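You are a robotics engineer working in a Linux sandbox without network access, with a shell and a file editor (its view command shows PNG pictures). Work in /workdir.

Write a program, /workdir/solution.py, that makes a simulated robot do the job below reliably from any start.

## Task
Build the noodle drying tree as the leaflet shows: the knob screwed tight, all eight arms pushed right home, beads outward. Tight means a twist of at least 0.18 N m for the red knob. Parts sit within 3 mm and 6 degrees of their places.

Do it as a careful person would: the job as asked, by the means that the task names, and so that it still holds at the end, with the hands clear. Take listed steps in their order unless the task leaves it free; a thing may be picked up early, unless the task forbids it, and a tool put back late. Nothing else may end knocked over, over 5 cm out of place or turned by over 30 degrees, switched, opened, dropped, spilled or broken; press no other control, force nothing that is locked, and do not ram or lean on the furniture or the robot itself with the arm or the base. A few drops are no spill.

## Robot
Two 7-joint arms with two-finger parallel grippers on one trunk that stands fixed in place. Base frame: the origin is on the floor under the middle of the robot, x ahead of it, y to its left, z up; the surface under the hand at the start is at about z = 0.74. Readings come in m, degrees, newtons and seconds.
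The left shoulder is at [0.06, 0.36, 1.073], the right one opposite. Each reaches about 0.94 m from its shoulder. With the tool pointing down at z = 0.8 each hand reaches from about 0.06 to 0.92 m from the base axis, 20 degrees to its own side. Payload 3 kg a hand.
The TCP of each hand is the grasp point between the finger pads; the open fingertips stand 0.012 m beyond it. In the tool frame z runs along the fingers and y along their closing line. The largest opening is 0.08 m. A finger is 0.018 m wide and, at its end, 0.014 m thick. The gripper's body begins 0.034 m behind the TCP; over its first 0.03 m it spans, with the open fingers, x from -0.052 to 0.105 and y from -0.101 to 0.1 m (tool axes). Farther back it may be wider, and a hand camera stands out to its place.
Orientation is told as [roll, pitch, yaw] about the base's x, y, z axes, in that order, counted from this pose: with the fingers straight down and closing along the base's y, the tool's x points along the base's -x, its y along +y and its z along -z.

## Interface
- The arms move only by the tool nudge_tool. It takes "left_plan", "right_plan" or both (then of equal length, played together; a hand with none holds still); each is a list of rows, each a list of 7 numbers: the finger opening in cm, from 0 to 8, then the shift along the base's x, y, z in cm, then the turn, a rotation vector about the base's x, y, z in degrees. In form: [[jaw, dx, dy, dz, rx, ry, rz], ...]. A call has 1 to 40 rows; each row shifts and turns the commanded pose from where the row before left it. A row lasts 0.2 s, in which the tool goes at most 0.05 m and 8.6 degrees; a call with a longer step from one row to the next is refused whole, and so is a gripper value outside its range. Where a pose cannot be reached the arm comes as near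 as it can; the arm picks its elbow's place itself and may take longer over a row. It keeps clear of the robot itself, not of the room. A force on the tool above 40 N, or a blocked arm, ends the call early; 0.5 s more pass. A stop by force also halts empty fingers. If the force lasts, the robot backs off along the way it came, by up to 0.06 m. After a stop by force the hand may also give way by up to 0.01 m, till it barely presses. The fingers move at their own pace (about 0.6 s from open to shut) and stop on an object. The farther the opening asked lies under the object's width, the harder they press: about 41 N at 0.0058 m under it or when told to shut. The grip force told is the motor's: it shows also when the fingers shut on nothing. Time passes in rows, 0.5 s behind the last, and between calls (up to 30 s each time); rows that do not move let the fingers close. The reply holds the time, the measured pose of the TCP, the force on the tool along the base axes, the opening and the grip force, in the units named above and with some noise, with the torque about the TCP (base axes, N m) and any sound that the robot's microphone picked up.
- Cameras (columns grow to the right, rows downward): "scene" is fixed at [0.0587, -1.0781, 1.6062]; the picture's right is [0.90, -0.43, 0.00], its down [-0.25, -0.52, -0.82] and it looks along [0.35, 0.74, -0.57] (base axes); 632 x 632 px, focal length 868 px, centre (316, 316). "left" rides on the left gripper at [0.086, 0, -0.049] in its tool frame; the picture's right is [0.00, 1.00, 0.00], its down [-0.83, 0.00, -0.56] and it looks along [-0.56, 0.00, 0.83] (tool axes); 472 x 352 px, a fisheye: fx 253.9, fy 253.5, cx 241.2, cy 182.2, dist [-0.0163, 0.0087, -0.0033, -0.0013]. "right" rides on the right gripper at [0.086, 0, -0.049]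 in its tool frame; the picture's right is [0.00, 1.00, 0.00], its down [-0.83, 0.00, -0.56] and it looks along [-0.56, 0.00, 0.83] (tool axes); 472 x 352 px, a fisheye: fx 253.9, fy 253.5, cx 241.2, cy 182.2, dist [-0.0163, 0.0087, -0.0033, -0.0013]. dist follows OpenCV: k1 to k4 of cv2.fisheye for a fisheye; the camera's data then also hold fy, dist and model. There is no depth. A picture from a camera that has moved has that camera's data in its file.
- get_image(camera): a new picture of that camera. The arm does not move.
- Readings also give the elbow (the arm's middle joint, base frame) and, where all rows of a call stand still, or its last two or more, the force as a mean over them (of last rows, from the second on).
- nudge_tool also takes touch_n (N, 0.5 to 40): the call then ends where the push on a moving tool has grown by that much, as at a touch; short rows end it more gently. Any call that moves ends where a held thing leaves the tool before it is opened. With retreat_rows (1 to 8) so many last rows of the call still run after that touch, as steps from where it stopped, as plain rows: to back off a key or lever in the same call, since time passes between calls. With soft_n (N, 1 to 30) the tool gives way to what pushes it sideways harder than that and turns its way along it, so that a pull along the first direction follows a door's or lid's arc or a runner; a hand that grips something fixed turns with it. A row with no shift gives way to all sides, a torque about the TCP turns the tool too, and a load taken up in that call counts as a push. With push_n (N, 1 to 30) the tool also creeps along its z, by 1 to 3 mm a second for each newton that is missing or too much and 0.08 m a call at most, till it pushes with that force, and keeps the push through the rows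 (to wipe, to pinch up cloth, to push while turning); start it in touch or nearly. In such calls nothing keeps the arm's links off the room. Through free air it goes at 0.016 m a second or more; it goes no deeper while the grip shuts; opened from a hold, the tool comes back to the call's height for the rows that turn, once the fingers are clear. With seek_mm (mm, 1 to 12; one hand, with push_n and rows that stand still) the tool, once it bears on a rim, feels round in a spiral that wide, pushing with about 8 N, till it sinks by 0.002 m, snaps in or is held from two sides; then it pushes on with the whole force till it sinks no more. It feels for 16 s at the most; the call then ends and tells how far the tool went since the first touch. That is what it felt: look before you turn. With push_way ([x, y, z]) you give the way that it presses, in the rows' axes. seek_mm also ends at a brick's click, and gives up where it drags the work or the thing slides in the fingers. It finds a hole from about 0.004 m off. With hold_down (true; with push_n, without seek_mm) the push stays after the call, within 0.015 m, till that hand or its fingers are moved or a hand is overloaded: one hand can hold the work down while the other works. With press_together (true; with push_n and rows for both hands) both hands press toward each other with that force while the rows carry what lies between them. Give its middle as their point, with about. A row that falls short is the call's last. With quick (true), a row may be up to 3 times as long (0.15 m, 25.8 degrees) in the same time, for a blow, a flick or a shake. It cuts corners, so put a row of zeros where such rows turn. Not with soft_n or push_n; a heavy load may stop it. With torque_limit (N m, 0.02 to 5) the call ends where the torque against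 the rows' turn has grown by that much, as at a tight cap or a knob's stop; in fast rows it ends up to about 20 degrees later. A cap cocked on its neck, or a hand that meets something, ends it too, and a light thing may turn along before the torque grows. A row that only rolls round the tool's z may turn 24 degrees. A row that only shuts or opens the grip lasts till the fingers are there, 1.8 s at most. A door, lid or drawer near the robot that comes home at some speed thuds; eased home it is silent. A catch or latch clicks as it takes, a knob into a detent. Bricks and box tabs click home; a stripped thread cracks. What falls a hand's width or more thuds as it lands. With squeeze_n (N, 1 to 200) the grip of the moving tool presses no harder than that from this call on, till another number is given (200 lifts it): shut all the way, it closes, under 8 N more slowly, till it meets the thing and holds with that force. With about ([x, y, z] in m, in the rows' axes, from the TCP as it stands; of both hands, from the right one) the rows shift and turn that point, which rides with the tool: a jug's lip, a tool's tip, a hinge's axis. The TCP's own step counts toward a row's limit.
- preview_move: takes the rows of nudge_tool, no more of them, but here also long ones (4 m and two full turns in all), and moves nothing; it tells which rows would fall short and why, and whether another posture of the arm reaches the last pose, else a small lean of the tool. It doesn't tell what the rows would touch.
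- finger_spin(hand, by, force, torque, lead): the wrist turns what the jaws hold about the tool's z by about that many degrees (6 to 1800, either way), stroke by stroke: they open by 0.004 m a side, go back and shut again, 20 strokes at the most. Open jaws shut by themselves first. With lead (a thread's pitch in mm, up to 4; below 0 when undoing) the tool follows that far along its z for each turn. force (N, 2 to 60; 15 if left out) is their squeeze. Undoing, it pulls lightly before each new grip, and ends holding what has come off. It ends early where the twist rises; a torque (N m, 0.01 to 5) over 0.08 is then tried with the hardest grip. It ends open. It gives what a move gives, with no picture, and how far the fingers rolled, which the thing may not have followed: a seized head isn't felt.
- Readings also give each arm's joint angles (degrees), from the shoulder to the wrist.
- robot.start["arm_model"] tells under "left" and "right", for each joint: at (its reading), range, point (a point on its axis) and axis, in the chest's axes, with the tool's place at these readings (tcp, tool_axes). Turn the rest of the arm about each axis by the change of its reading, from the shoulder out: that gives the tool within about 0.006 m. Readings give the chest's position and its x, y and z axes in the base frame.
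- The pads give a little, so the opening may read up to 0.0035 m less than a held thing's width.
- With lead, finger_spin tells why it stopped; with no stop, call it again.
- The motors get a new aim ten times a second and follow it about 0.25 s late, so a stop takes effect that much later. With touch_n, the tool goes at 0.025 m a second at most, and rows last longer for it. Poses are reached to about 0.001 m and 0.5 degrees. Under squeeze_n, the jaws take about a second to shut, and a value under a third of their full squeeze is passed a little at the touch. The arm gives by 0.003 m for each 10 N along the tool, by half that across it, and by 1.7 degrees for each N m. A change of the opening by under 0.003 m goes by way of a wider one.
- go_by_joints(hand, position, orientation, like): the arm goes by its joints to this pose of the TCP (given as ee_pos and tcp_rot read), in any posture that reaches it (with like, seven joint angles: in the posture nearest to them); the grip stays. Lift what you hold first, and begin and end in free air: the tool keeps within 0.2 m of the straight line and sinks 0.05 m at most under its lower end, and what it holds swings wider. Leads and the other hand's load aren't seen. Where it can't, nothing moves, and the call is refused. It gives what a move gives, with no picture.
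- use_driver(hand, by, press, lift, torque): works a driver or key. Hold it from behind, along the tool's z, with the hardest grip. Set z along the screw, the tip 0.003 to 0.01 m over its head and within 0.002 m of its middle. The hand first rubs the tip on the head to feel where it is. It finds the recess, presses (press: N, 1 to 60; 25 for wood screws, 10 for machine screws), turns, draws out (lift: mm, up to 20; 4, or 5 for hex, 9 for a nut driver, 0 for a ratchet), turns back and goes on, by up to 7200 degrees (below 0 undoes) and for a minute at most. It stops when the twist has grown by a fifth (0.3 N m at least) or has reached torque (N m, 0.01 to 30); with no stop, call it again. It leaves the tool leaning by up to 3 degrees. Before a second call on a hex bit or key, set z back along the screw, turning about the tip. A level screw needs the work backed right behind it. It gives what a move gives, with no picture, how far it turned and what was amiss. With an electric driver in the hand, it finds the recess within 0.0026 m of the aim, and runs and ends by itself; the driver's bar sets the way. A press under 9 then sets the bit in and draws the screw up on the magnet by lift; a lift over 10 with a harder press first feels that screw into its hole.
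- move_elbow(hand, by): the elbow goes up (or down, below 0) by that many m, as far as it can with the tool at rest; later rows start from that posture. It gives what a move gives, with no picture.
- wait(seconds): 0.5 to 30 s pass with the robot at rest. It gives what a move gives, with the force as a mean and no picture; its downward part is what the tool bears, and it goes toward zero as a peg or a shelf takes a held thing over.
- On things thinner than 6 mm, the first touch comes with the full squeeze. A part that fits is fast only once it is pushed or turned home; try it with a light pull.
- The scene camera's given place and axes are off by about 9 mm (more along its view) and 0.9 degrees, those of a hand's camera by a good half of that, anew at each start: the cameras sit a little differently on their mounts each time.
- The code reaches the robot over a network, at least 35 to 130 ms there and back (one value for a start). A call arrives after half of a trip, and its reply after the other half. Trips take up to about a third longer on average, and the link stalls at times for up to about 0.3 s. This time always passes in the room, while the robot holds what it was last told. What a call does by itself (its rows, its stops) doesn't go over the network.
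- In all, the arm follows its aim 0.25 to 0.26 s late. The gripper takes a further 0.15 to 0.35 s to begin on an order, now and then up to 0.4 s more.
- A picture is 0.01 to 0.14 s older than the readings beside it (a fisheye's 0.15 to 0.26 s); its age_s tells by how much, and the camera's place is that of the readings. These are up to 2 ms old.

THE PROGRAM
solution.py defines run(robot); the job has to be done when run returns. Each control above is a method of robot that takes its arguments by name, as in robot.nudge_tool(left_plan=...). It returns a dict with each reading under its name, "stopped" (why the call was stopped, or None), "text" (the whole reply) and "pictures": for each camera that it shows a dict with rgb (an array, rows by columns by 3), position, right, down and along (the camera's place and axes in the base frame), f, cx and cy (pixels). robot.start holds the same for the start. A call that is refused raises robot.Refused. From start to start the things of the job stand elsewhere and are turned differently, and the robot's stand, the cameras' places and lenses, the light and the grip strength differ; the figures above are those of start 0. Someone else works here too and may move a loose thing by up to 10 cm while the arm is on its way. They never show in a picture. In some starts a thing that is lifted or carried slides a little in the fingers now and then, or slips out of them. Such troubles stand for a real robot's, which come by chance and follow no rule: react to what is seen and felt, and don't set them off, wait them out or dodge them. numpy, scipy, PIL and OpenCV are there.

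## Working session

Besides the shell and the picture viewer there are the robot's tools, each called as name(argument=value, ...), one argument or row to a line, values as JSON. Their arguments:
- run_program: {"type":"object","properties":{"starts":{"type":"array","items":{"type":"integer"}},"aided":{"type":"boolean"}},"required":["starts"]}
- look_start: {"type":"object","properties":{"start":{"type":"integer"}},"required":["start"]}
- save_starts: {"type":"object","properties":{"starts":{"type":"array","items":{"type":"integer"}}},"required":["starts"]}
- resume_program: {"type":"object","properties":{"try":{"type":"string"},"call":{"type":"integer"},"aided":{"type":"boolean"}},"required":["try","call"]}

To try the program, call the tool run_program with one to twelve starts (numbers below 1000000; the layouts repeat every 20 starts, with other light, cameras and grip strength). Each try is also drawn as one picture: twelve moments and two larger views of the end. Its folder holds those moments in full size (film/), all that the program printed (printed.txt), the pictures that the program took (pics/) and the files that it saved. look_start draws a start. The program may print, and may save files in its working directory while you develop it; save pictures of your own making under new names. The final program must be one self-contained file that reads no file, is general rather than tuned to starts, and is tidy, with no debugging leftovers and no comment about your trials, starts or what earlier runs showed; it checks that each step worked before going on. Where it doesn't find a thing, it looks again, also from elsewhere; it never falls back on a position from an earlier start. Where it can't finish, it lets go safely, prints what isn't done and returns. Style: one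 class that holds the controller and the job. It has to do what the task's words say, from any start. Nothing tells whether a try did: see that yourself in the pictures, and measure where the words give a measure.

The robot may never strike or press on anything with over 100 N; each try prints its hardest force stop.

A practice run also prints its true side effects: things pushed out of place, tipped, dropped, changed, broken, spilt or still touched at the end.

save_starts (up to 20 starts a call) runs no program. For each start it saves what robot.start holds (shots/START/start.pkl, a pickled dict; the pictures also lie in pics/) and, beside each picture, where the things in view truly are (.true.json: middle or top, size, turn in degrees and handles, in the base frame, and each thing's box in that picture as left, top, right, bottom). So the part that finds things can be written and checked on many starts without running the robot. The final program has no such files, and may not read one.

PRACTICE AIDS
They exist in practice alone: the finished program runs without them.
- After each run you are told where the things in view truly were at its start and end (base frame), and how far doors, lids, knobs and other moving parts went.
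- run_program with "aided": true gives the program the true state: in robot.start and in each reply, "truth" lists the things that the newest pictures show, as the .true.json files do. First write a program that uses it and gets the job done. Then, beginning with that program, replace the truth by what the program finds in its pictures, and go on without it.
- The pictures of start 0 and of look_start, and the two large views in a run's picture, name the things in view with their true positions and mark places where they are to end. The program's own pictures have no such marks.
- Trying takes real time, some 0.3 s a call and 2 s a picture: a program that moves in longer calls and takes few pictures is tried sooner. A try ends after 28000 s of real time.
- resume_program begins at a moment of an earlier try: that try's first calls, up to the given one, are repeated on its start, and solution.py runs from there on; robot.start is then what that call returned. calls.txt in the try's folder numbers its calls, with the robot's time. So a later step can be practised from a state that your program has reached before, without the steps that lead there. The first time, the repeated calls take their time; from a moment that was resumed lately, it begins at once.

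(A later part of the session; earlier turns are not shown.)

```bash
cd /workdir; cat src/a_geom.py src/b_vision.py
```

```text
"""Builds the noodle drying tree: post into the foot, hub, knob, then the eight arms.

Lengths are in metres and angles in degrees. A pose is a 4 x 4 matrix. Every part has its own
frame with z along its axis and the origin at the end that goes in first.
"""
import contextlib
import functools
import itertools
from collections import Counter
from types import SimpleNamespace

import cv2
import numpy as np
from scipy import ndimage
from scipy.optimize import linear_sum_assignment
from scipy.spatial.transform import Rotation

HANDS = ("left", "right")
OTHER = {"left": "right", "right": "left"}
UP = np.array([0.0, 0.0, 1.0])
inv = np.linalg.inv
norm = np.linalg.norm


# ---------------------------------------------------------------- poses

def unit(v):
    return v / np.maximum(norm(v, axis=-1, keepdims=True), 1e-12)


def move(*offset):
    pose = np.eye(4)
    pose[:3, 3] = np.ravel(offset)
    return pose


def turn(*vector):
    pose = np.eye(4)
    pose[:3, :3] = Rotation.from_rotvec(np.ravel(vector), degrees=True).as_matrix()
    return pose


def yawed(angle):
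    return turn(0, 0, angle)


def rotvec(poses):
    return Rotation.from_matrix(poses[..., :3, :3]).as_rotvec(degrees=True)


def apply(pose, points):
    return np.asarray(points) @ np.swapaxes(pose[..., :3, :3], -1, -2) + (
        pose[..., None, :3, 3] if pose.ndim > 2 else pose[:3, 3])


def heading(vector):
    return np.degrees(np.arctan2(vector[1], vector[0]))


def wrap(angle, period=360):
    return (angle + period / 2) % period - period / 2


def twist_between(start, end):
    """The part of the turn from start to end that goes about the vertical."""
    quat = Rotation.from_matrix(end[:3, :3] @ start[:3, :3].T).as_quat()
    return wrap(2 * np.degrees(np.arctan2(quat[2], quat[3])))


def rows_to(start, end, step, way_round=0):
    """Poses on the straight way to end and one more at rest; way_round adds whole turns about the vertical."""
    twist = twist_between(start, end)
    tilt = rotvec(yawed(-twist) @ end @ inv(start))
    twist += 360 * way_round
    offset = end[:3, 3] - start[:3, 3]
    count = int(np.ceil(max(norm(offset) / step, np.hypot(twist, norm(tilt)) / 7.5, 1e-3)))
    shares = np.minimum(np.arange(1, count + 2) / count, 1)[:, None]
    turns = Rotation.from_rotvec(shares * UP * twist, degrees=True) * Rotation.from_rotvec(shares * tilt, degrees=True)
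    poses = np.tile(np.eye(4), (count + 1, 1, 1))
    poses[:, :3, :3] = turns.as_matrix() @ start[:3, :3]
    poses[:, :3, 3] = start[:3, 3] + shares * offset
    return poses


def evened(poses):
    """The rows after the first pose, with overlong ones split and no more than one at rest in a row."""
    rows, resting = [], True
    for start, end in zip(poses, poses[1:]):
        still = np.allclose(start, end, atol=1e-6)
        if norm((end - start)[:3, 3]) > 0.048:
            rows.extend(rows_to(start, end, 0.045)[:-1])
        elif not (still and resting):
            rows.append(end)
        resting = still
    return np.array(rows or poses[-1:])


def with_midpoints(series):
    """Rows of values with the mean of each two neighbours put between them."""
    doubled = np.repeat(series, 2, axis=1)
    return (doubled[:, 1:] + doubled[:, :-1]) / 2


DOWN = turn(0, 180, 0)
LYING = turn(0, 90, 0)


# ---------------------------------------------------------------- the robot's arms and hands

EASY_POSTURE = np.array([0.0, 15, 0, 120, 0, 50, 0])
CAMERA_MOUNT = move(0.086, 0, -0.049) @ turn(0, -34.17, 0) @ yawed(90)
PALM_BOXES = np.array([
    [[-0.030, -0.103, -0.105], [0.030, 0.103, -0.034]],
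    [[-0.052, -0.040, -0.085], [0.000, 0.040, -0.043]],
    [[0.000, -0.022, -0.095], [0.112, 0.022, -0.049]],
    [[-0.045, -0.045, -0.200], [0.045, 0.045, -0.100]],
])


def finger_boxes(opening):
    half = opening / 2
    one = np.array([[[-0.009, half, -0.020], [0.009, half + 0.014, 0.012]],
                    [[-0.011, half, -0.036], [0.011, half + 0.026, -0.020]]])
    return np.concatenate([one, np.sort(one * [1, -1, 1], axis=1)])


def arm_from_model(model, chest):
    tool = move(model["tcp"])
    tool[:3, :3] = Rotation.from_matrix(np.array(model["tool_axes"]).T).as_matrix()
    axes = unit(np.array(model["axis"]) @ chest[:3, :3].T)
    low, high = np.array(model["range"]).T
    return SimpleNamespace(at=np.array(model["at"]), low=low, high=high, axes=axes,
                           points=apply(chest, model["point"]), tool=chest @ tool,
                           cross=np.cross(np.eye(3), axes[:, None]))


def forward(arm, joints):
    """Tool poses and the joints' points and axes for a batch of joint angles."""
    angles = np.radians(joints - arm.at)[..., None, None]
    turns = np.eye(3) + np.sin(angles) * arm.cross + (1 - np.cos(angles)) * (arm.cross @ arm.cross)
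    steps = np.tile(np.eye(4), (len(joints), 7, 1, 1))
    steps[..., :3, :3] = turns
    steps[..., :3, 3] = arm.points - np.einsum("njab,jb->nja", turns, arm.points)
    for j in range(1, 7):
        steps[:, j] = steps[:, j - 1] @ steps[:, j]
    points = np.einsum("njab,jb->nja", steps[..., :3, :3], arm.points) + steps[..., :3, 3]
    return steps[:, 6] @ arm.tool, points, np.einsum("njab,jb->nja", steps[..., :3, :3], arm.axes)


def inverse(arm, goals, joints, rounds, relax=0.0, free_roll=False):
    """Damped least squares from the given joints; returns the joints and what is still missing."""
    low, high = arm.low.copy(), arm.high.copy()
    if free_roll:
        low[6], high[6] = -np.inf, np.inf
    for round_no in range(rounds + 1):
        tools, points, axes = forward(arm, joints)
        change = goals[:, :3, :3] @ np.swapaxes(tools[:, :3, :3], 1, 2)
        error = np.c_[goals[:, :3, 3] - tools[:, :3, 3], 0.2 * np.radians(rotvec(change))]
        miss = norm(error, axis=1)
        if round_no == rounds:
            break
        error *= np.minimum(1, 0.1 / np.maximum(miss, 1e-9))[:, None]
        jacobian = np.concatenate([np.cross(axes, tools[:, None, :3, 3] - points), 0.2 * axes], 2)
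        pull = np.radians(EASY_POSTURE - joints) * [0.3, 0, 1, 0, 0.3, 0, 0] * relax * (round_no < rounds - 4)
        error -= np.einsum("nja,nj->na", jacobian, pull)
        gram = np.swapaxes(jacobian, 1, 2) @ jacobian + 2e-4 * np.eye(6)
        step = pull + (jacobian @ np.linalg.solve(gram, error[..., None]))[..., 0]
        joints = np.clip(joints + np.degrees(np.clip(step, -0.5, 0.5)), low, high)
    if free_roll:
        middle = (arm.low[6] + arm.high[6]) / 2
        joints[:, 6] = middle + wrap(joints[:, 6] - middle)
    return joints, miss


def posture_for(arm, goals):
    """The relaxed, elbow-up joint angles for each goal, and by how much they miss it."""
    offset = goals[:, :3, 3] - arm.points[0]
    bearing = np.degrees(np.arctan2(offset[:, 1], offset[:, 0]))
    seed = np.tile(EASY_POSTURE, (len(goals), 1))
    zero = forward(arm, EASY_POSTURE[None])[0][0, :3, 3] - arm.points[0]
    seed[:, 0] = wrap(bearing - heading(zero)) * arm.axes[0, 2]
    tools, _, axes = forward(arm, seed)
    change = Rotation.from_matrix(goals[:, :3, :3] @ np.swapaxes(tools[:, :3, :3], 1, 2)).as_quat()
    seed[:, 6] = 2 * np.degrees(np.arctan2((change[:, :3] * axes[:, 6]).sum(1), change[:, 3]))
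    return inverse(arm, goals, seed, 22, relax=0.4, free_roll=True)


def strain(arm, joints, miss):
    """Cost of postures: out of reach, near a joint's end, nearly stretched, with the wrist about to flip, or
    folded up with the wrist rolled far, where the robot swings its elbow round."""
    room = np.minimum(joints - arm.low, arm.high - joints)
    tight = np.maximum(0, 1 - room / [20, 15, 20, 8, 20, 15, 20])
    stretched = np.maximum(0, (70 - joints[:, 3]) / 28)
    flipping = np.where(joints[:, 5] > 0, 8 * np.maximum(0, 1 - joints[:, 5] / 35) ** 2, 40)
    rolled = 1 - 2 * room[:, 6] / (arm.high[6] - arm.low[6])
    swinging = 4 * np.clip((joints[:, 3] - 150) / 15, 0, 1) * rolled ** 2
    return 6 * (tight ** 2).sum(1) + 3 * stretched ** 3 + flipping + swinging + 4000 * np.maximum(0, miss - 0.0015)


def link_balls(arm, joints):
    """Balls (centres, radii) that cover the wrist and the forearm, which bulges towards the robot's middle."""
    tools, points, axes = forward(arm, joints)
    wrist, side = points[:, 5], -np.sign(arm.points[0, 1]) * axes[:, 5]
    back = axes[:, 4] * np.sign(((points[:, 3] - wrist) * axes[:, 4]).sum(1))[:, None]
    centres = [tools[:, :3, 3] - length * tools[:, :3, 2] for length in (0.21, 0.245)]
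    centres += [wrist + length * back + out * side
                for length, out in ((0, 0), (0, 0.075), (0.07, 0.07), (0.14, 0.045), (0.22, 0.01), (0.3, 0))]
    return np.stack(centres, 1), np.array([0.055, 0.055, 0.06, 0.06, 0.06, 0.06, 0.065, 0.065])


def parking_of(arm, table):
    """Where an idle hand waits: its pose, the arm's posture there, and generous balls round the arm."""
    shoulder = arm.points[0]
    pose = move(shoulder[0] + 0.3, shoulder[1] + 0.14 * np.sign(shoulder[1]), table + 0.4) @ DOWN
    joints = posture_for(arm, pose[None])[0]
    centres, radii = link_balls(arm, joints)
    palm = apply(pose, [[0, -0.06, -0.05], [0, 0.06, -0.05], [0.07, 0, -0.07], [0, 0, -0.13]])
    upper_arm = np.linspace(shoulder, forward(arm, joints)[1][0, 3], 5)
    return SimpleNamespace(pose=pose, joints=joints[0], balls=np.r_[
        np.c_[centres[0], radii + 0.025], np.c_[palm, np.full(4, 0.085)], np.c_[upper_arm, np.full(5, 0.11)]])


def box_gaps(tools, boxes, balls):
    """Distance from each ball to the nearest of the boxes, for each tool pose."""
    local = ((balls[:, :3] - tools[:, None, :3, 3]) @ tools[:, :3, :3]).astype(np.float32)
    nearest = np.full(local.shape[:2], np.inf, np.float32)
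    for low, high in boxes.astype(np.float32):
        outside = np.maximum(np.abs(local - (low + high) / 2) - (high - low) / 2, 0)
        nearest = np.minimum(nearest, np.einsum("nmk,nmk->nm", outside, outside))
    return np.sqrt(nearest) - balls[:, 3]


def ball_gaps(centres, radii, balls):
    """Distance from each ball to the nearest of a moving set of balls, for each place of the set."""
    squares = ((centres ** 2).sum(2)[..., None] + (balls[:, :3] ** 2).sum(1) - 2 * centres @ balls[:, :3].T)
    return (np.sqrt(np.maximum(squares, 0)) - radii[:, None]).min(1) - balls[:, 3]


def lowest(tools, boxes):
    middle, half = boxes.mean(1), (boxes[:, 1] - boxes[:, 0]) / 2
    return (tools[:, 2, 3, None] + tools[:, 2, :3] @ middle.T - np.abs(tools[:, 2, :3]) @ half.T).min(1)


def squeeze(gap, wanted):
    """Cost of a gap that is smaller than wanted; steep once the things would touch."""
    short = np.maximum(0, 1 - gap / wanted)
    return 4 * short ** 2 + np.where(gap <= 0, 30 - 2000 * gap, 0)


# ---------------------------------------------------------------- the parts

SOCKET_FLOOR, SOCKET_TOP = 0.025, 0.055
POST_SHOULDER, POST_LENGTH = 0.185, 0.231
HUB_RADIUS, HUB_HEIGHT, HOLE_HEIGHT, HOLE_BOTTOM = 0.038, 0.038, 0.013, 0.014
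ARM_MIDDLE, BEAD_PLACE, REST_HEIGHT, THREAD_TRAVEL = 0.069, 0.130, 0.0227, 0.006
DROOP = 1.8

EDGE_COLOURS = {
    "green": (-0.3, 1, -0.7), "wood": (1, 0, -1), "red": (1, -1, 0), "dark": (-0.33, -0.34, -0.33),
    "light": (0.33, 0.34, 0.33), "brown": (-0.2, -0.4, -0.4),
}


def solid(profile_mm, sides, colour, cut_off=False):
    """A turned or square body, given as (height, radius) pairs, with its convex edges."""
    z, r = np.array(profile_mm, float).T / 1000
    angle = (np.arange(sides) + 0.5) * 2 * np.pi / sides
    corner = r * (np.sqrt(2) if sides == 4 else 1)
    corners = np.stack([np.outer(corner, np.cos(angle)), np.outer(corner, np.sin(angle)),
                        np.outer(z, np.ones(sides))], -1)
    facing, dz, dr = angle + np.pi / sides, np.diff(z), np.diff(r)
    faces = unit(np.stack([np.outer(dz, np.cos(facing)), np.outer(dz, np.sin(facing)),
                           np.outer(-dr, np.ones(sides))], -1))
    cap = np.tile(UP, (1, sides, 1))
    bands = np.concatenate([-cap, faces, cap])
    ring, rising = np.diff(np.arctan2(np.r_[-1, -dr, 1], np.r_[0, dz, 0])) > 1e-6, dz > 1e-4
    ring[-1] &= not cut_off
    pairs = [(corners[ring], corners[:-1][rising]), (np.roll(corners, -1, 1)[ring], corners[1:][rising]),
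             (bands[:-1][ring], faces[rising]), (bands[1:][ring], np.roll(faces, 1, 1)[rising])]
    edges = [np.concatenate([half.reshape(-1, 3) for half in pair]) for pair in pairs]
    return SimpleNamespace(z=z, r=r, square=sides == 4, colour=colour, edges=edges)


def mouth(pose, radius_mm, square):
    """The rim of a dark hole that opens along the pose's z."""
    if square:
        outward = np.repeat([[1.0, 0, 0], [0, 1, 0], [-1, 0, 0], [0, -1, 0]], 9, 0)
        points = outward + np.tile(np.linspace(-0.8, 0.8, 9), 4)[:, None] * np.cross(UP, outward)
    else:
        angle = np.arange(16) * np.pi / 8
        points = outward = np.c_[np.cos(angle), np.sin(angle), 0 * angle]
    return SimpleNamespace(colour="dark", edges=None, facing=pose[:3, 2],
                           points=apply(pose, points * radius_mm / 1000), outward=outward @ pose[:3, :3].T)


def hole_pose(number):
    """Where an arm sits in the hub's frame when it is right home."""
    return yawed(45 * number) @ move(HOLE_BOTTOM, 0, HOLE_HEIGHT) @ LYING


SHAPES = {
    "foot": [solid([(0, 85), (22.4, 85), (22.9, 84.5)], 96, "light"),
             solid([(19, 21), (55, 21)], 4, "brown"), mouth(move(0, 0, SOCKET_TOP), 12.5, True)],
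    "post": [solid([(0, 10.2), (1.8, 12), (185, 12), (185.01, 7), (219, 7), (222, 4)], 4, "wood")],
    "hub": [solid([(0, 38), (25.3, 38), (25.31, 16.8), (38, 16.8)], 64, "green"),
            mouth(move(0, 0, HUB_HEIGHT), 7.3, True)]
           + [mouth(hole_pose(k) @ move(0, 0, 0.0236), 6.8, False) for k in range(8)],
    "knob": [solid([(0, 12), (10, 12), (10.01, 12.6), (12.3, 16), (25.6, 16), (31, 11.8), (34, 5)], 48, "red")],
    "arm": [solid([(0, 3.5), (1.5, 5), (123, 5)], 48, "wood"),
            solid([(130 - 8.6 * np.cos(a), 8.7 * np.sin(a)) for a in np.radians(np.arange(15, 180, 15))], 24, "red")],
}

# What shows well of the parts in the hand, and once they are built in.
HELD_SHAPES = dict(SHAPES, knob=[
    solid([(0.2, 11.8), (10, 11.8), (10.01, 12.6), (12.3, 15.8), (16, 15.8)], 48, "red", cut_off=True)])
FITTED_SHAPES = {
    "post": [solid([(30, 12), (185, 12), (185.01, 7), (219, 7), (222, 4)], 4, "wood")],
    "hub": SHAPES["hub"][:1],
    "knob": SHAPES["knob"],
    "arm": [solid([(26, 5), (123, 5)], 48, "wood"), SHAPES["arm"][1]],
}
SEATS = {"post": np.eye(4), "hub": move(0, 0, POST_SHOULDER), "knob": move(0, 0, POST_SHOULDER + HUB_HEIGHT)}


def balls_along(first, last, radius, pitch=0.008):
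    z = np.linspace(first, last, int(np.ceil((last - first) / pitch)) + 1)
    return np.c_[0 * z, 0 * z, z, radius + 0 * z]


def balls_round(z, ring, radius, count):
    angle = np.arange(count) * 2 * np.pi / count
    return np.c_[ring * np.cos(angle), ring * np.sin(angle), z + 0 * angle, radius + 0 * angle]


BULK = {
    "foot": np.r_[balls_round(0.009, 0.072, 0.016, 24), balls_round(0.009, 0.045, 0.016, 14),
                  balls_round(0.044, 0.016, 0.015, 8)],
    "post": np.r_[balls_along(0.012, 0.173, 0.016, 0.014), balls_along(0.19, 0.222, 0.01)],
    "hub": np.r_[balls_round(0.013, 0.025, 0.014, 16), balls_round(0.03, 0.008, 0.01, 6)],
    "knob": balls_along(0.01, 0.018, 0.017),
    "arm": np.r_[balls_along(0.004, 0.12, 0.0055), balls_along(BEAD_PLACE, BEAD_PLACE, 0.009)],
}


def bulk(kind, pose):
    return np.c_[apply(pose, BULK[kind][:, :3]), BULK[kind][:, 3]]


def middle_of(kind, pose):
    return apply(pose, BULK[kind][:, :3].mean(0))


def rings(*radii):
    angle = np.arange(12) * np.pi / 6
    return np.concatenate([radius * np.c_[np.cos(angle + radius), np.sin(angle + radius)] for radius in radii])


def lines(first, last, *sides):
    return np.array([(u, v) for u in np.linspace(first, last, 8) for v in sides], float)


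# How each part looks from above: its resting pose, the number of headings to try, the place on its
# axis that is searched for, and spots round that place (in mm) that must or must not have a tint.
PATTERNS = {
    "foot": (np.eye(4), 1, 0, [
        ("white", True, rings(50, 65, 76)), ("table", True, rings(95, 102)), ("white", False, rings(4, 12))]),
    "hub": (np.eye(4), 1, 0, [
        ("green", True, rings(14, 24, 33)), ("green", False, rings(45, 52)), ("white", False, rings(46, 53))]),
    "knob": (np.eye(4), 1, 0, [
        ("red", True, rings(5, 12)), ("red", True, rings(13)), ("red", False, rings(22, 28)),
        ("white", False, rings(23, 29)), ("wood", False, rings(20, 26))]),
    "post": (move(0, 0, 0.012) @ LYING, 120, 0.1, [
        ("wood", True, rings(4, 9)), ("wood", True, lines(-96, -40, -8, 8)), ("wood", True, lines(20, 80, -8, 8)),
        ("wood", True, lines(60, 116, -3, 3)), ("wood", False, lines(92, 120, -12, 12)),
        ("wood", False, lines(-98, 80, -21, 21)), ("wood", False, lines(-120, -105, -6, 6))]),
    "arm": (move(0, 0, REST_HEIGHT) @ LYING, 180, BEAD_PLACE, [
        ("red", True, rings(2, 4.5)), ("wood", True, lines(-126, -70, -2, 2)), ("wood", True, lines(-65, -13, -2, 2)),
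        ("red", False, rings(15)), ("wood", False, lines(-125, -15, -12, 12))]),
}


# ---------------------------------------------------------------- pictures

TABLE_COLOUR = np.array([60.0, 79.0, 98.0])


def nudged(values):
    """A small pose change from three shifts in mm and three turns in degrees."""
    return move(np.asarray(values[:3]) / 1000) @ turn(values[3:6])


def project(lens, points):
    """Pixels of points that are given in the fisheye camera's own axes."""
    across = norm(points[..., :2], axis=-1) + 1e-12
    angle = np.minimum(np.arctan2(across, points[..., 2]), 1.5)
    bent = angle * np.polyval(np.r_[lens.dist[::-1], 1], angle ** 2)
    return points[..., :2] * (bent / across)[..., None] * lens.focal + lens.centre


def sample(image, pixels):
    flat = pixels.reshape(-1, pixels.shape[-2], 2).astype(np.float32)
    values = cv2.remap(image, flat[..., 0], flat[..., 1], cv2.INTER_LINEAR)
    return values.reshape(pixels.shape[:-1] + image.shape[2:])


def clear_pixels(lens, size, mount, opening):
    """Marks the pixels that show the room rather than the hand or the lens's dark corners."""
    mask = np.zeros(size, np.uint8)
    cv2.circle(mask, tuple(int(c) for c in lens.centre), int(1.05 * lens.focal[0]), 1, -1)
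    mask[:3], mask[-3:], mask[:, :3], mask[:, -3:] = 0, 0, 0, 0
    grid = np.array(list(itertools.product(np.linspace(0, 1, 3), repeat=3)))
    knuckle = np.array([[-0.011, opening / 2 + 0.01, -0.036], [0.011, opening / 2 + 0.035, -0.026]])
    boxes = [*finger_boxes(opening), PALM_BOXES[0], knuckle, np.sort(knuckle * [1, -1, 1], axis=0)]
    for low, high in boxes:
        corners = project(lens, apply(inv(mount), low - 0.001 + grid * (high - low + 0.002)))
        if high[1] - low[1] < 0.1:
            cv2.fillConvexPoly(mask, cv2.convexHull(np.round(corners).astype(np.int32)), 0)
    return mask.astype(np.float32)


def masked(view, camera, balls):
    """The view without the pixels that the balls cover."""
    clear, local = view.clear.copy(), apply(inv(camera), balls[:, :3])
    radii = 1.15 * view.lens.focal[0] * balls[:, 3] / norm(local, axis=1)
    for pixel, radius in zip(project(view.lens, local), radii):
        cv2.circle(clear, (round(pixel[0]), round(pixel[1])), round(radius) + 2, 0, -1)
    return SimpleNamespace(**{**vars(view), "clear": clear})


def tints(rgb):
    """How much each pixel of a white-balanced picture looks like each material, from 0 to 1."""
    def above(value, limit, soft):
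        return np.clip((value - limit) / soft + 0.5, 0, 1)

    red, green, blue = np.moveaxis(np.log(rgb + 8), -1, 0)
    warm, cool, bright = red - green, blue - green, green - np.log(TABLE_COLOUR[1] + 8)
    return {
        "table": above(-warm, 0.12, 0.06) * above(cool, 0.07, 0.06),
        "white": above(bright, 0.25, 0.15) * above(0.13, abs(warm), 0.06) * above(0.14, abs(cool), 0.06),
        "green": above(-warm, 0.14, 0.08) * above(-cool, 0.03, 0.08),
        "red": above(warm, 0.45, 0.15) * above(cool, -0.14, 0.08) * above(red, np.log(65), 0.3),
        "wood": above(warm, 0.05, 0.06) * above(0.42, warm, 0.1) * above(-cool, 0.1, 0.06) * above(bright, -0.4, 0.3),
    }


def seen_from_above(views, cameras, xs, ys, height):
    """Maps of the tints on a level plane, blended from the views in which each spot shows."""
    plane = np.stack([*np.meshgrid(xs, ys), np.full((len(ys), len(xs)), height)], -1)
    total, maps = 1e-6, {}
    for view, camera in zip(views, cameras):
        local = apply(inv(camera), plane)
        pixels = project(view.lens, local)
        weight = (sample(view.well_clear, pixels) > 0.99) * (0.4 / norm(local, axis=-1)) ** 8
        total = total + weight
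        for name, image in view.tints.items():
            maps[name] = maps.get(name, 0) + weight * sample(image, pixels)
    return {name: (values / total).astype(np.float32) for name, values in maps.items()}


def match_pattern(kind, maps, xs, ys, table):
    """All places in the maps that look like the part, best first, as (score, pose) pairs."""
    resting, headings, middle, pattern = PATTERNS[kind]
    pitch, border = 1000 * (xs[1] - xs[0]), 60
    width = len(xs) + 2 * border
    flat = {name: np.pad(maps[name], border).ravel() for name, _, _ in pattern}

    def rate(cells, terms, angle):
        score = 1
        for name, wanted, spots in terms:
            steps = np.round(spots @ yawed(angle)[:2, :2].T / pitch).astype(int) @ [1, width]
            share = flat[name][cells[:, None] + steps].mean(1)
            score = score * (share if wanted else 1 - share)
        return score

    cells = np.flatnonzero(np.pad(maps["on table"], border))
    rough = rate(cells, pattern[:1], 0)
    cells = cells[np.argsort(-rough)[:min(30000 // min(headings, 15), (rough > 0.4).sum())]]
    scores = np.array([rate(cells, pattern, k * 360 / headings) for k in range(headings)])
    best, places = scores.max(0), np.c_[xs[cells % width - border], ys[cells // width - border]]
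    found = []
    while len(best) and best.max() > 0.22:
        k = best.argmax()
        place = move(*places[k], table) @ yawed(scores[:, k].argmax() * 360 / headings)
        found.append((float(best[k]), place @ resting @ move(0, 0, -middle)))
        best[norm(places - places[k], axis=1) < (0.016 if kind == "arm" else 0.06)] = 0
    return found


def table_area(table_tint):
    """The rectangle round the largest patch of the table's colour."""
    labels, _ = ndimage.label(ndimage.binary_opening(table_tint > 0.5, iterations=2))
    area = np.zeros(labels.shape, np.uint8)
    if labels.any():
        rows, columns = np.nonzero(labels == np.bincount(labels[labels > 0]).argmax())
        corners = cv2.boxPoints(cv2.minAreaRect(np.c_[columns, rows].astype(np.int32)))
        cv2.fillConvexPoly(area, np.round(corners).astype(np.int32), 1)
    return area > 0


def standing_things(views, cameras, table):
    """Balls over everything that stands on the table: what no view can see past to the table."""
    xs, ys, heights = np.arange(0.1, 1.3, 0.02), np.arange(-0.9, 0.9, 0.02), np.arange(0.01, 0.29, 0.025)
    grid = np.stack(np.meshgrid(xs, ys, table + heights, indexing="ij"), -1).transpose(2, 1, 0, 3)
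    free = np.zeros(grid.shape[:3], bool)
    for view, camera in zip(views, cameras):
        free |= sample(view.tints["table"] * view.well_clear, project(view.lens, apply(inv(camera), grid))) > 0.5
    ceiling = 0.035 + 2.4 * 0.02 * ndimage.distance_transform_edt(~free[0])
    filled = np.logical_and.accumulate(~free, 0) & (heights[:, None, None] < ceiling)
    filled &= ndimage.binary_erosion(table_area(free[0] * 1.0), iterations=2)
    shell = filled & ~ndimage.binary_erosion(filled, border_value=1)
    return np.c_[grid[shell], np.full(shell.sum(), 0.01)]


def contour(piece, eye):
    """Points on a piece's outline as seen from eye, with the outward direction across the line of sight at each."""
    if piece.edges is None:
        shown = slice(None if unit(eye - piece.points.mean(0)) @ piece.facing > 0.4 else 0)
        outward = unit(np.cross(np.cross(piece.facing, piece.outward), eye - piece.points))
        return piece.points[shown], outward[shown]
    first, last, one, other = piece.edges
    a, b = ((eye - first) * one).sum(1), ((eye - first) * other).sum(1)
    rim = a * b < 0
    first, last = first[rim], last[rim]
    outward = unit(abs(b[rim, None]) * one[rim] + abs(a[rim, None]) * other[rim])
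    counts = np.maximum(1, np.round(norm(last - first, axis=1) / 0.0015)).astype(int)
    edge = np.repeat(np.arange(len(counts)), counts)
    share = (np.arange(counts.sum()) - np.repeat(np.cumsum(counts) - counts, counts) + 0.5) / counts[edge]
    return first[edge] + share[:, None] * (last - first)[edge], outward[edge]


def outline(shape, pose, view):
    """The visible outline of a shape whose pose is given in the camera's axes."""
    eye = inv(pose)[:3, 3]
    rows = []
    for number, piece in enumerate(shape):
        points, outward = contour(piece, eye)
        steps = np.arange(0.005 if piece.edges is None else -0.1, 0.1, 0.002)
        sight = (points + 0.0006 * outward)[:, None] + unit(eye - points)[:, None] * steps[:, None]
        shown = np.ones(len(points), bool)
        for other in shape:
            if other.edges is not None:
                radius = abs(sight[..., :2]).max(-1) if other.square else norm(sight[..., :2], axis=-1)
                inside = radius < np.interp(sight[..., 2], other.z, other.r, left=-1, right=-1)
                shown &= ~(inside & ((steps > 0) | (other.colour == piece.colour))).any(1)
        rows.append((points[shown], outward[shown], np.full(shown.sum(), number)))
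    points, outward, pieces = (np.concatenate(column) for column in zip(*rows))
    pixels = project(view.lens, apply(pose, points))
    along = project(view.lens, apply(pose, points + 1e-4 * unit(np.cross(outward, eye - points)))) - pixels
    normals = unit(along[:, ::-1] * [1, -1])
    shown = sample(view.clear, pixels[None])[0] > 0.99 if len(points) else np.zeros(0, bool)
    return points[shown], pixels[shown], normals[shown], pieces[shown]


def edge_offsets(view, pixels, normals, colours, reach):
    """How far along each normal the strongest fitting edge lies, and whether there is one."""
    steps = np.arange(-reach - 2, reach + 2.01, 0.5)
    line = pixels[:, None] + normals[:, None] * steps[:, None]
    side = normals[:, None, ::-1] * [-1, 1]
    profile = sum((sample(view.rgb, line + k * side) * colours[:, None]).sum(-1) for k in (-1, 0, 1)) / 3
    fall = -2 * ndimage.gaussian_filter1d(profile, 1.5, axis=1, order=1)
    peak = fall[:, 3:-3].argmax(1) + 3
    before, top, after = (fall[np.arange(len(peak)), peak + k] for k in (-1, 0, 1))
    offsets = steps[peak] + 0.25 * (before - after) / np.minimum(before - 2 * top + after, -1e-6)
    return offsets, (top > 2.5) & (top >= before) & (top >= after)


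def fit_outline(shape, views, place, spread, reaches):
    """Moves a shape until its outline lies on the pictures' edges.

    place(values, view) gives the shape's pose in that view's camera; the values start at zero and
    are expected within spread. Returns them with the share of the outline that found its edge.
    """
    spread = np.array(spread, float)
    values = np.zeros(len(spread))
    colours = np.array([EDGE_COLOURS[piece.colour] for piece in shape])
    for reach in reaches:
        slopes, offsets, found, pieces = [], [], [], []
        for view in views:
            points, pixels, normals, piece = outline(shape, place(values, view), view)
            if len(points):
                offset, good = edge_offsets(view, pixels, normals, colours[piece], reach)
                moved = [project(view.lens, apply(place(values + 0.01 * step, view), points))
                         for step in np.diag(spread)]
                slopes.append(((np.array(moved) - pixels) * normals).sum(2).T / 0.01)
                offsets.append(offset), found.append(good), pieces.append(piece)
        if sum(map(len, offsets)) < 20:
            return SimpleNamespace(values=values, support=0.0, shares=np.zeros(len(shape)), scatter=np.inf)
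        slopes, offsets, found, pieces = map(np.concatenate, (slopes, offsets, found, pieces))
        step = np.zeros(len(spread))
        for scale in np.geomspace(reach, max(0.4, reach / 6), 12):
            weights = 0.5 * found / (1 + ((offsets - slopes @ step) / scale) ** 2) ** 2
            step = np.linalg.solve(slopes.T @ (slopes * weights[:, None]) + np.eye(len(spread)),
                                   slopes.T @ (weights * offsets) - values / spread)
        values = values + step * spread
    misses = np.where(found, abs(offsets - slopes @ step), np.inf)
    shares = np.array([np.mean(misses[pieces == k] < 1) if (pieces == k).sum() > 7 else np.nan
                       for k in range(len(shape))])
    return SimpleNamespace(values=values, support=np.mean(misses < 1), shares=shares, scatter=np.median(misses))


def bore_offset(view, hub, hole):
    """The degrees by which a hole's black bore lies off its place round the hub, times a weight; and the weight."""
    angles, heights = np.meshgrid(np.arange(-17, 17.1, 0.5), HOLE_HEIGHT + np.arange(-0.005, 0.0061, 0.001))
    radius, pose = HUB_RADIUS - 0.0012, hub @ yawed(45 * hole)
    wall = np.stack([radius * np.cos(np.radians(angles)), radius * np.sin(np.radians(angles)), heights], -1)
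    eye = unit(inv(pose)[:3, 3] - [HUB_RADIUS, 0, HOLE_HEIGHT])
    pixels = project(view.lens, apply(pose, wall))
    if eye[0] < max(0.12, 1.3 * abs(eye[1])) or sample(view.clear, pixels).min() < 0.99:
        return np.zeros(2)
    shade = sample(view.rgb[..., 1], pixels)
    dark = np.maximum(0, 0.5 - shade / np.percentile(shade, 75))
    return np.array([(dark * angles).mean(), dark.mean()])
```

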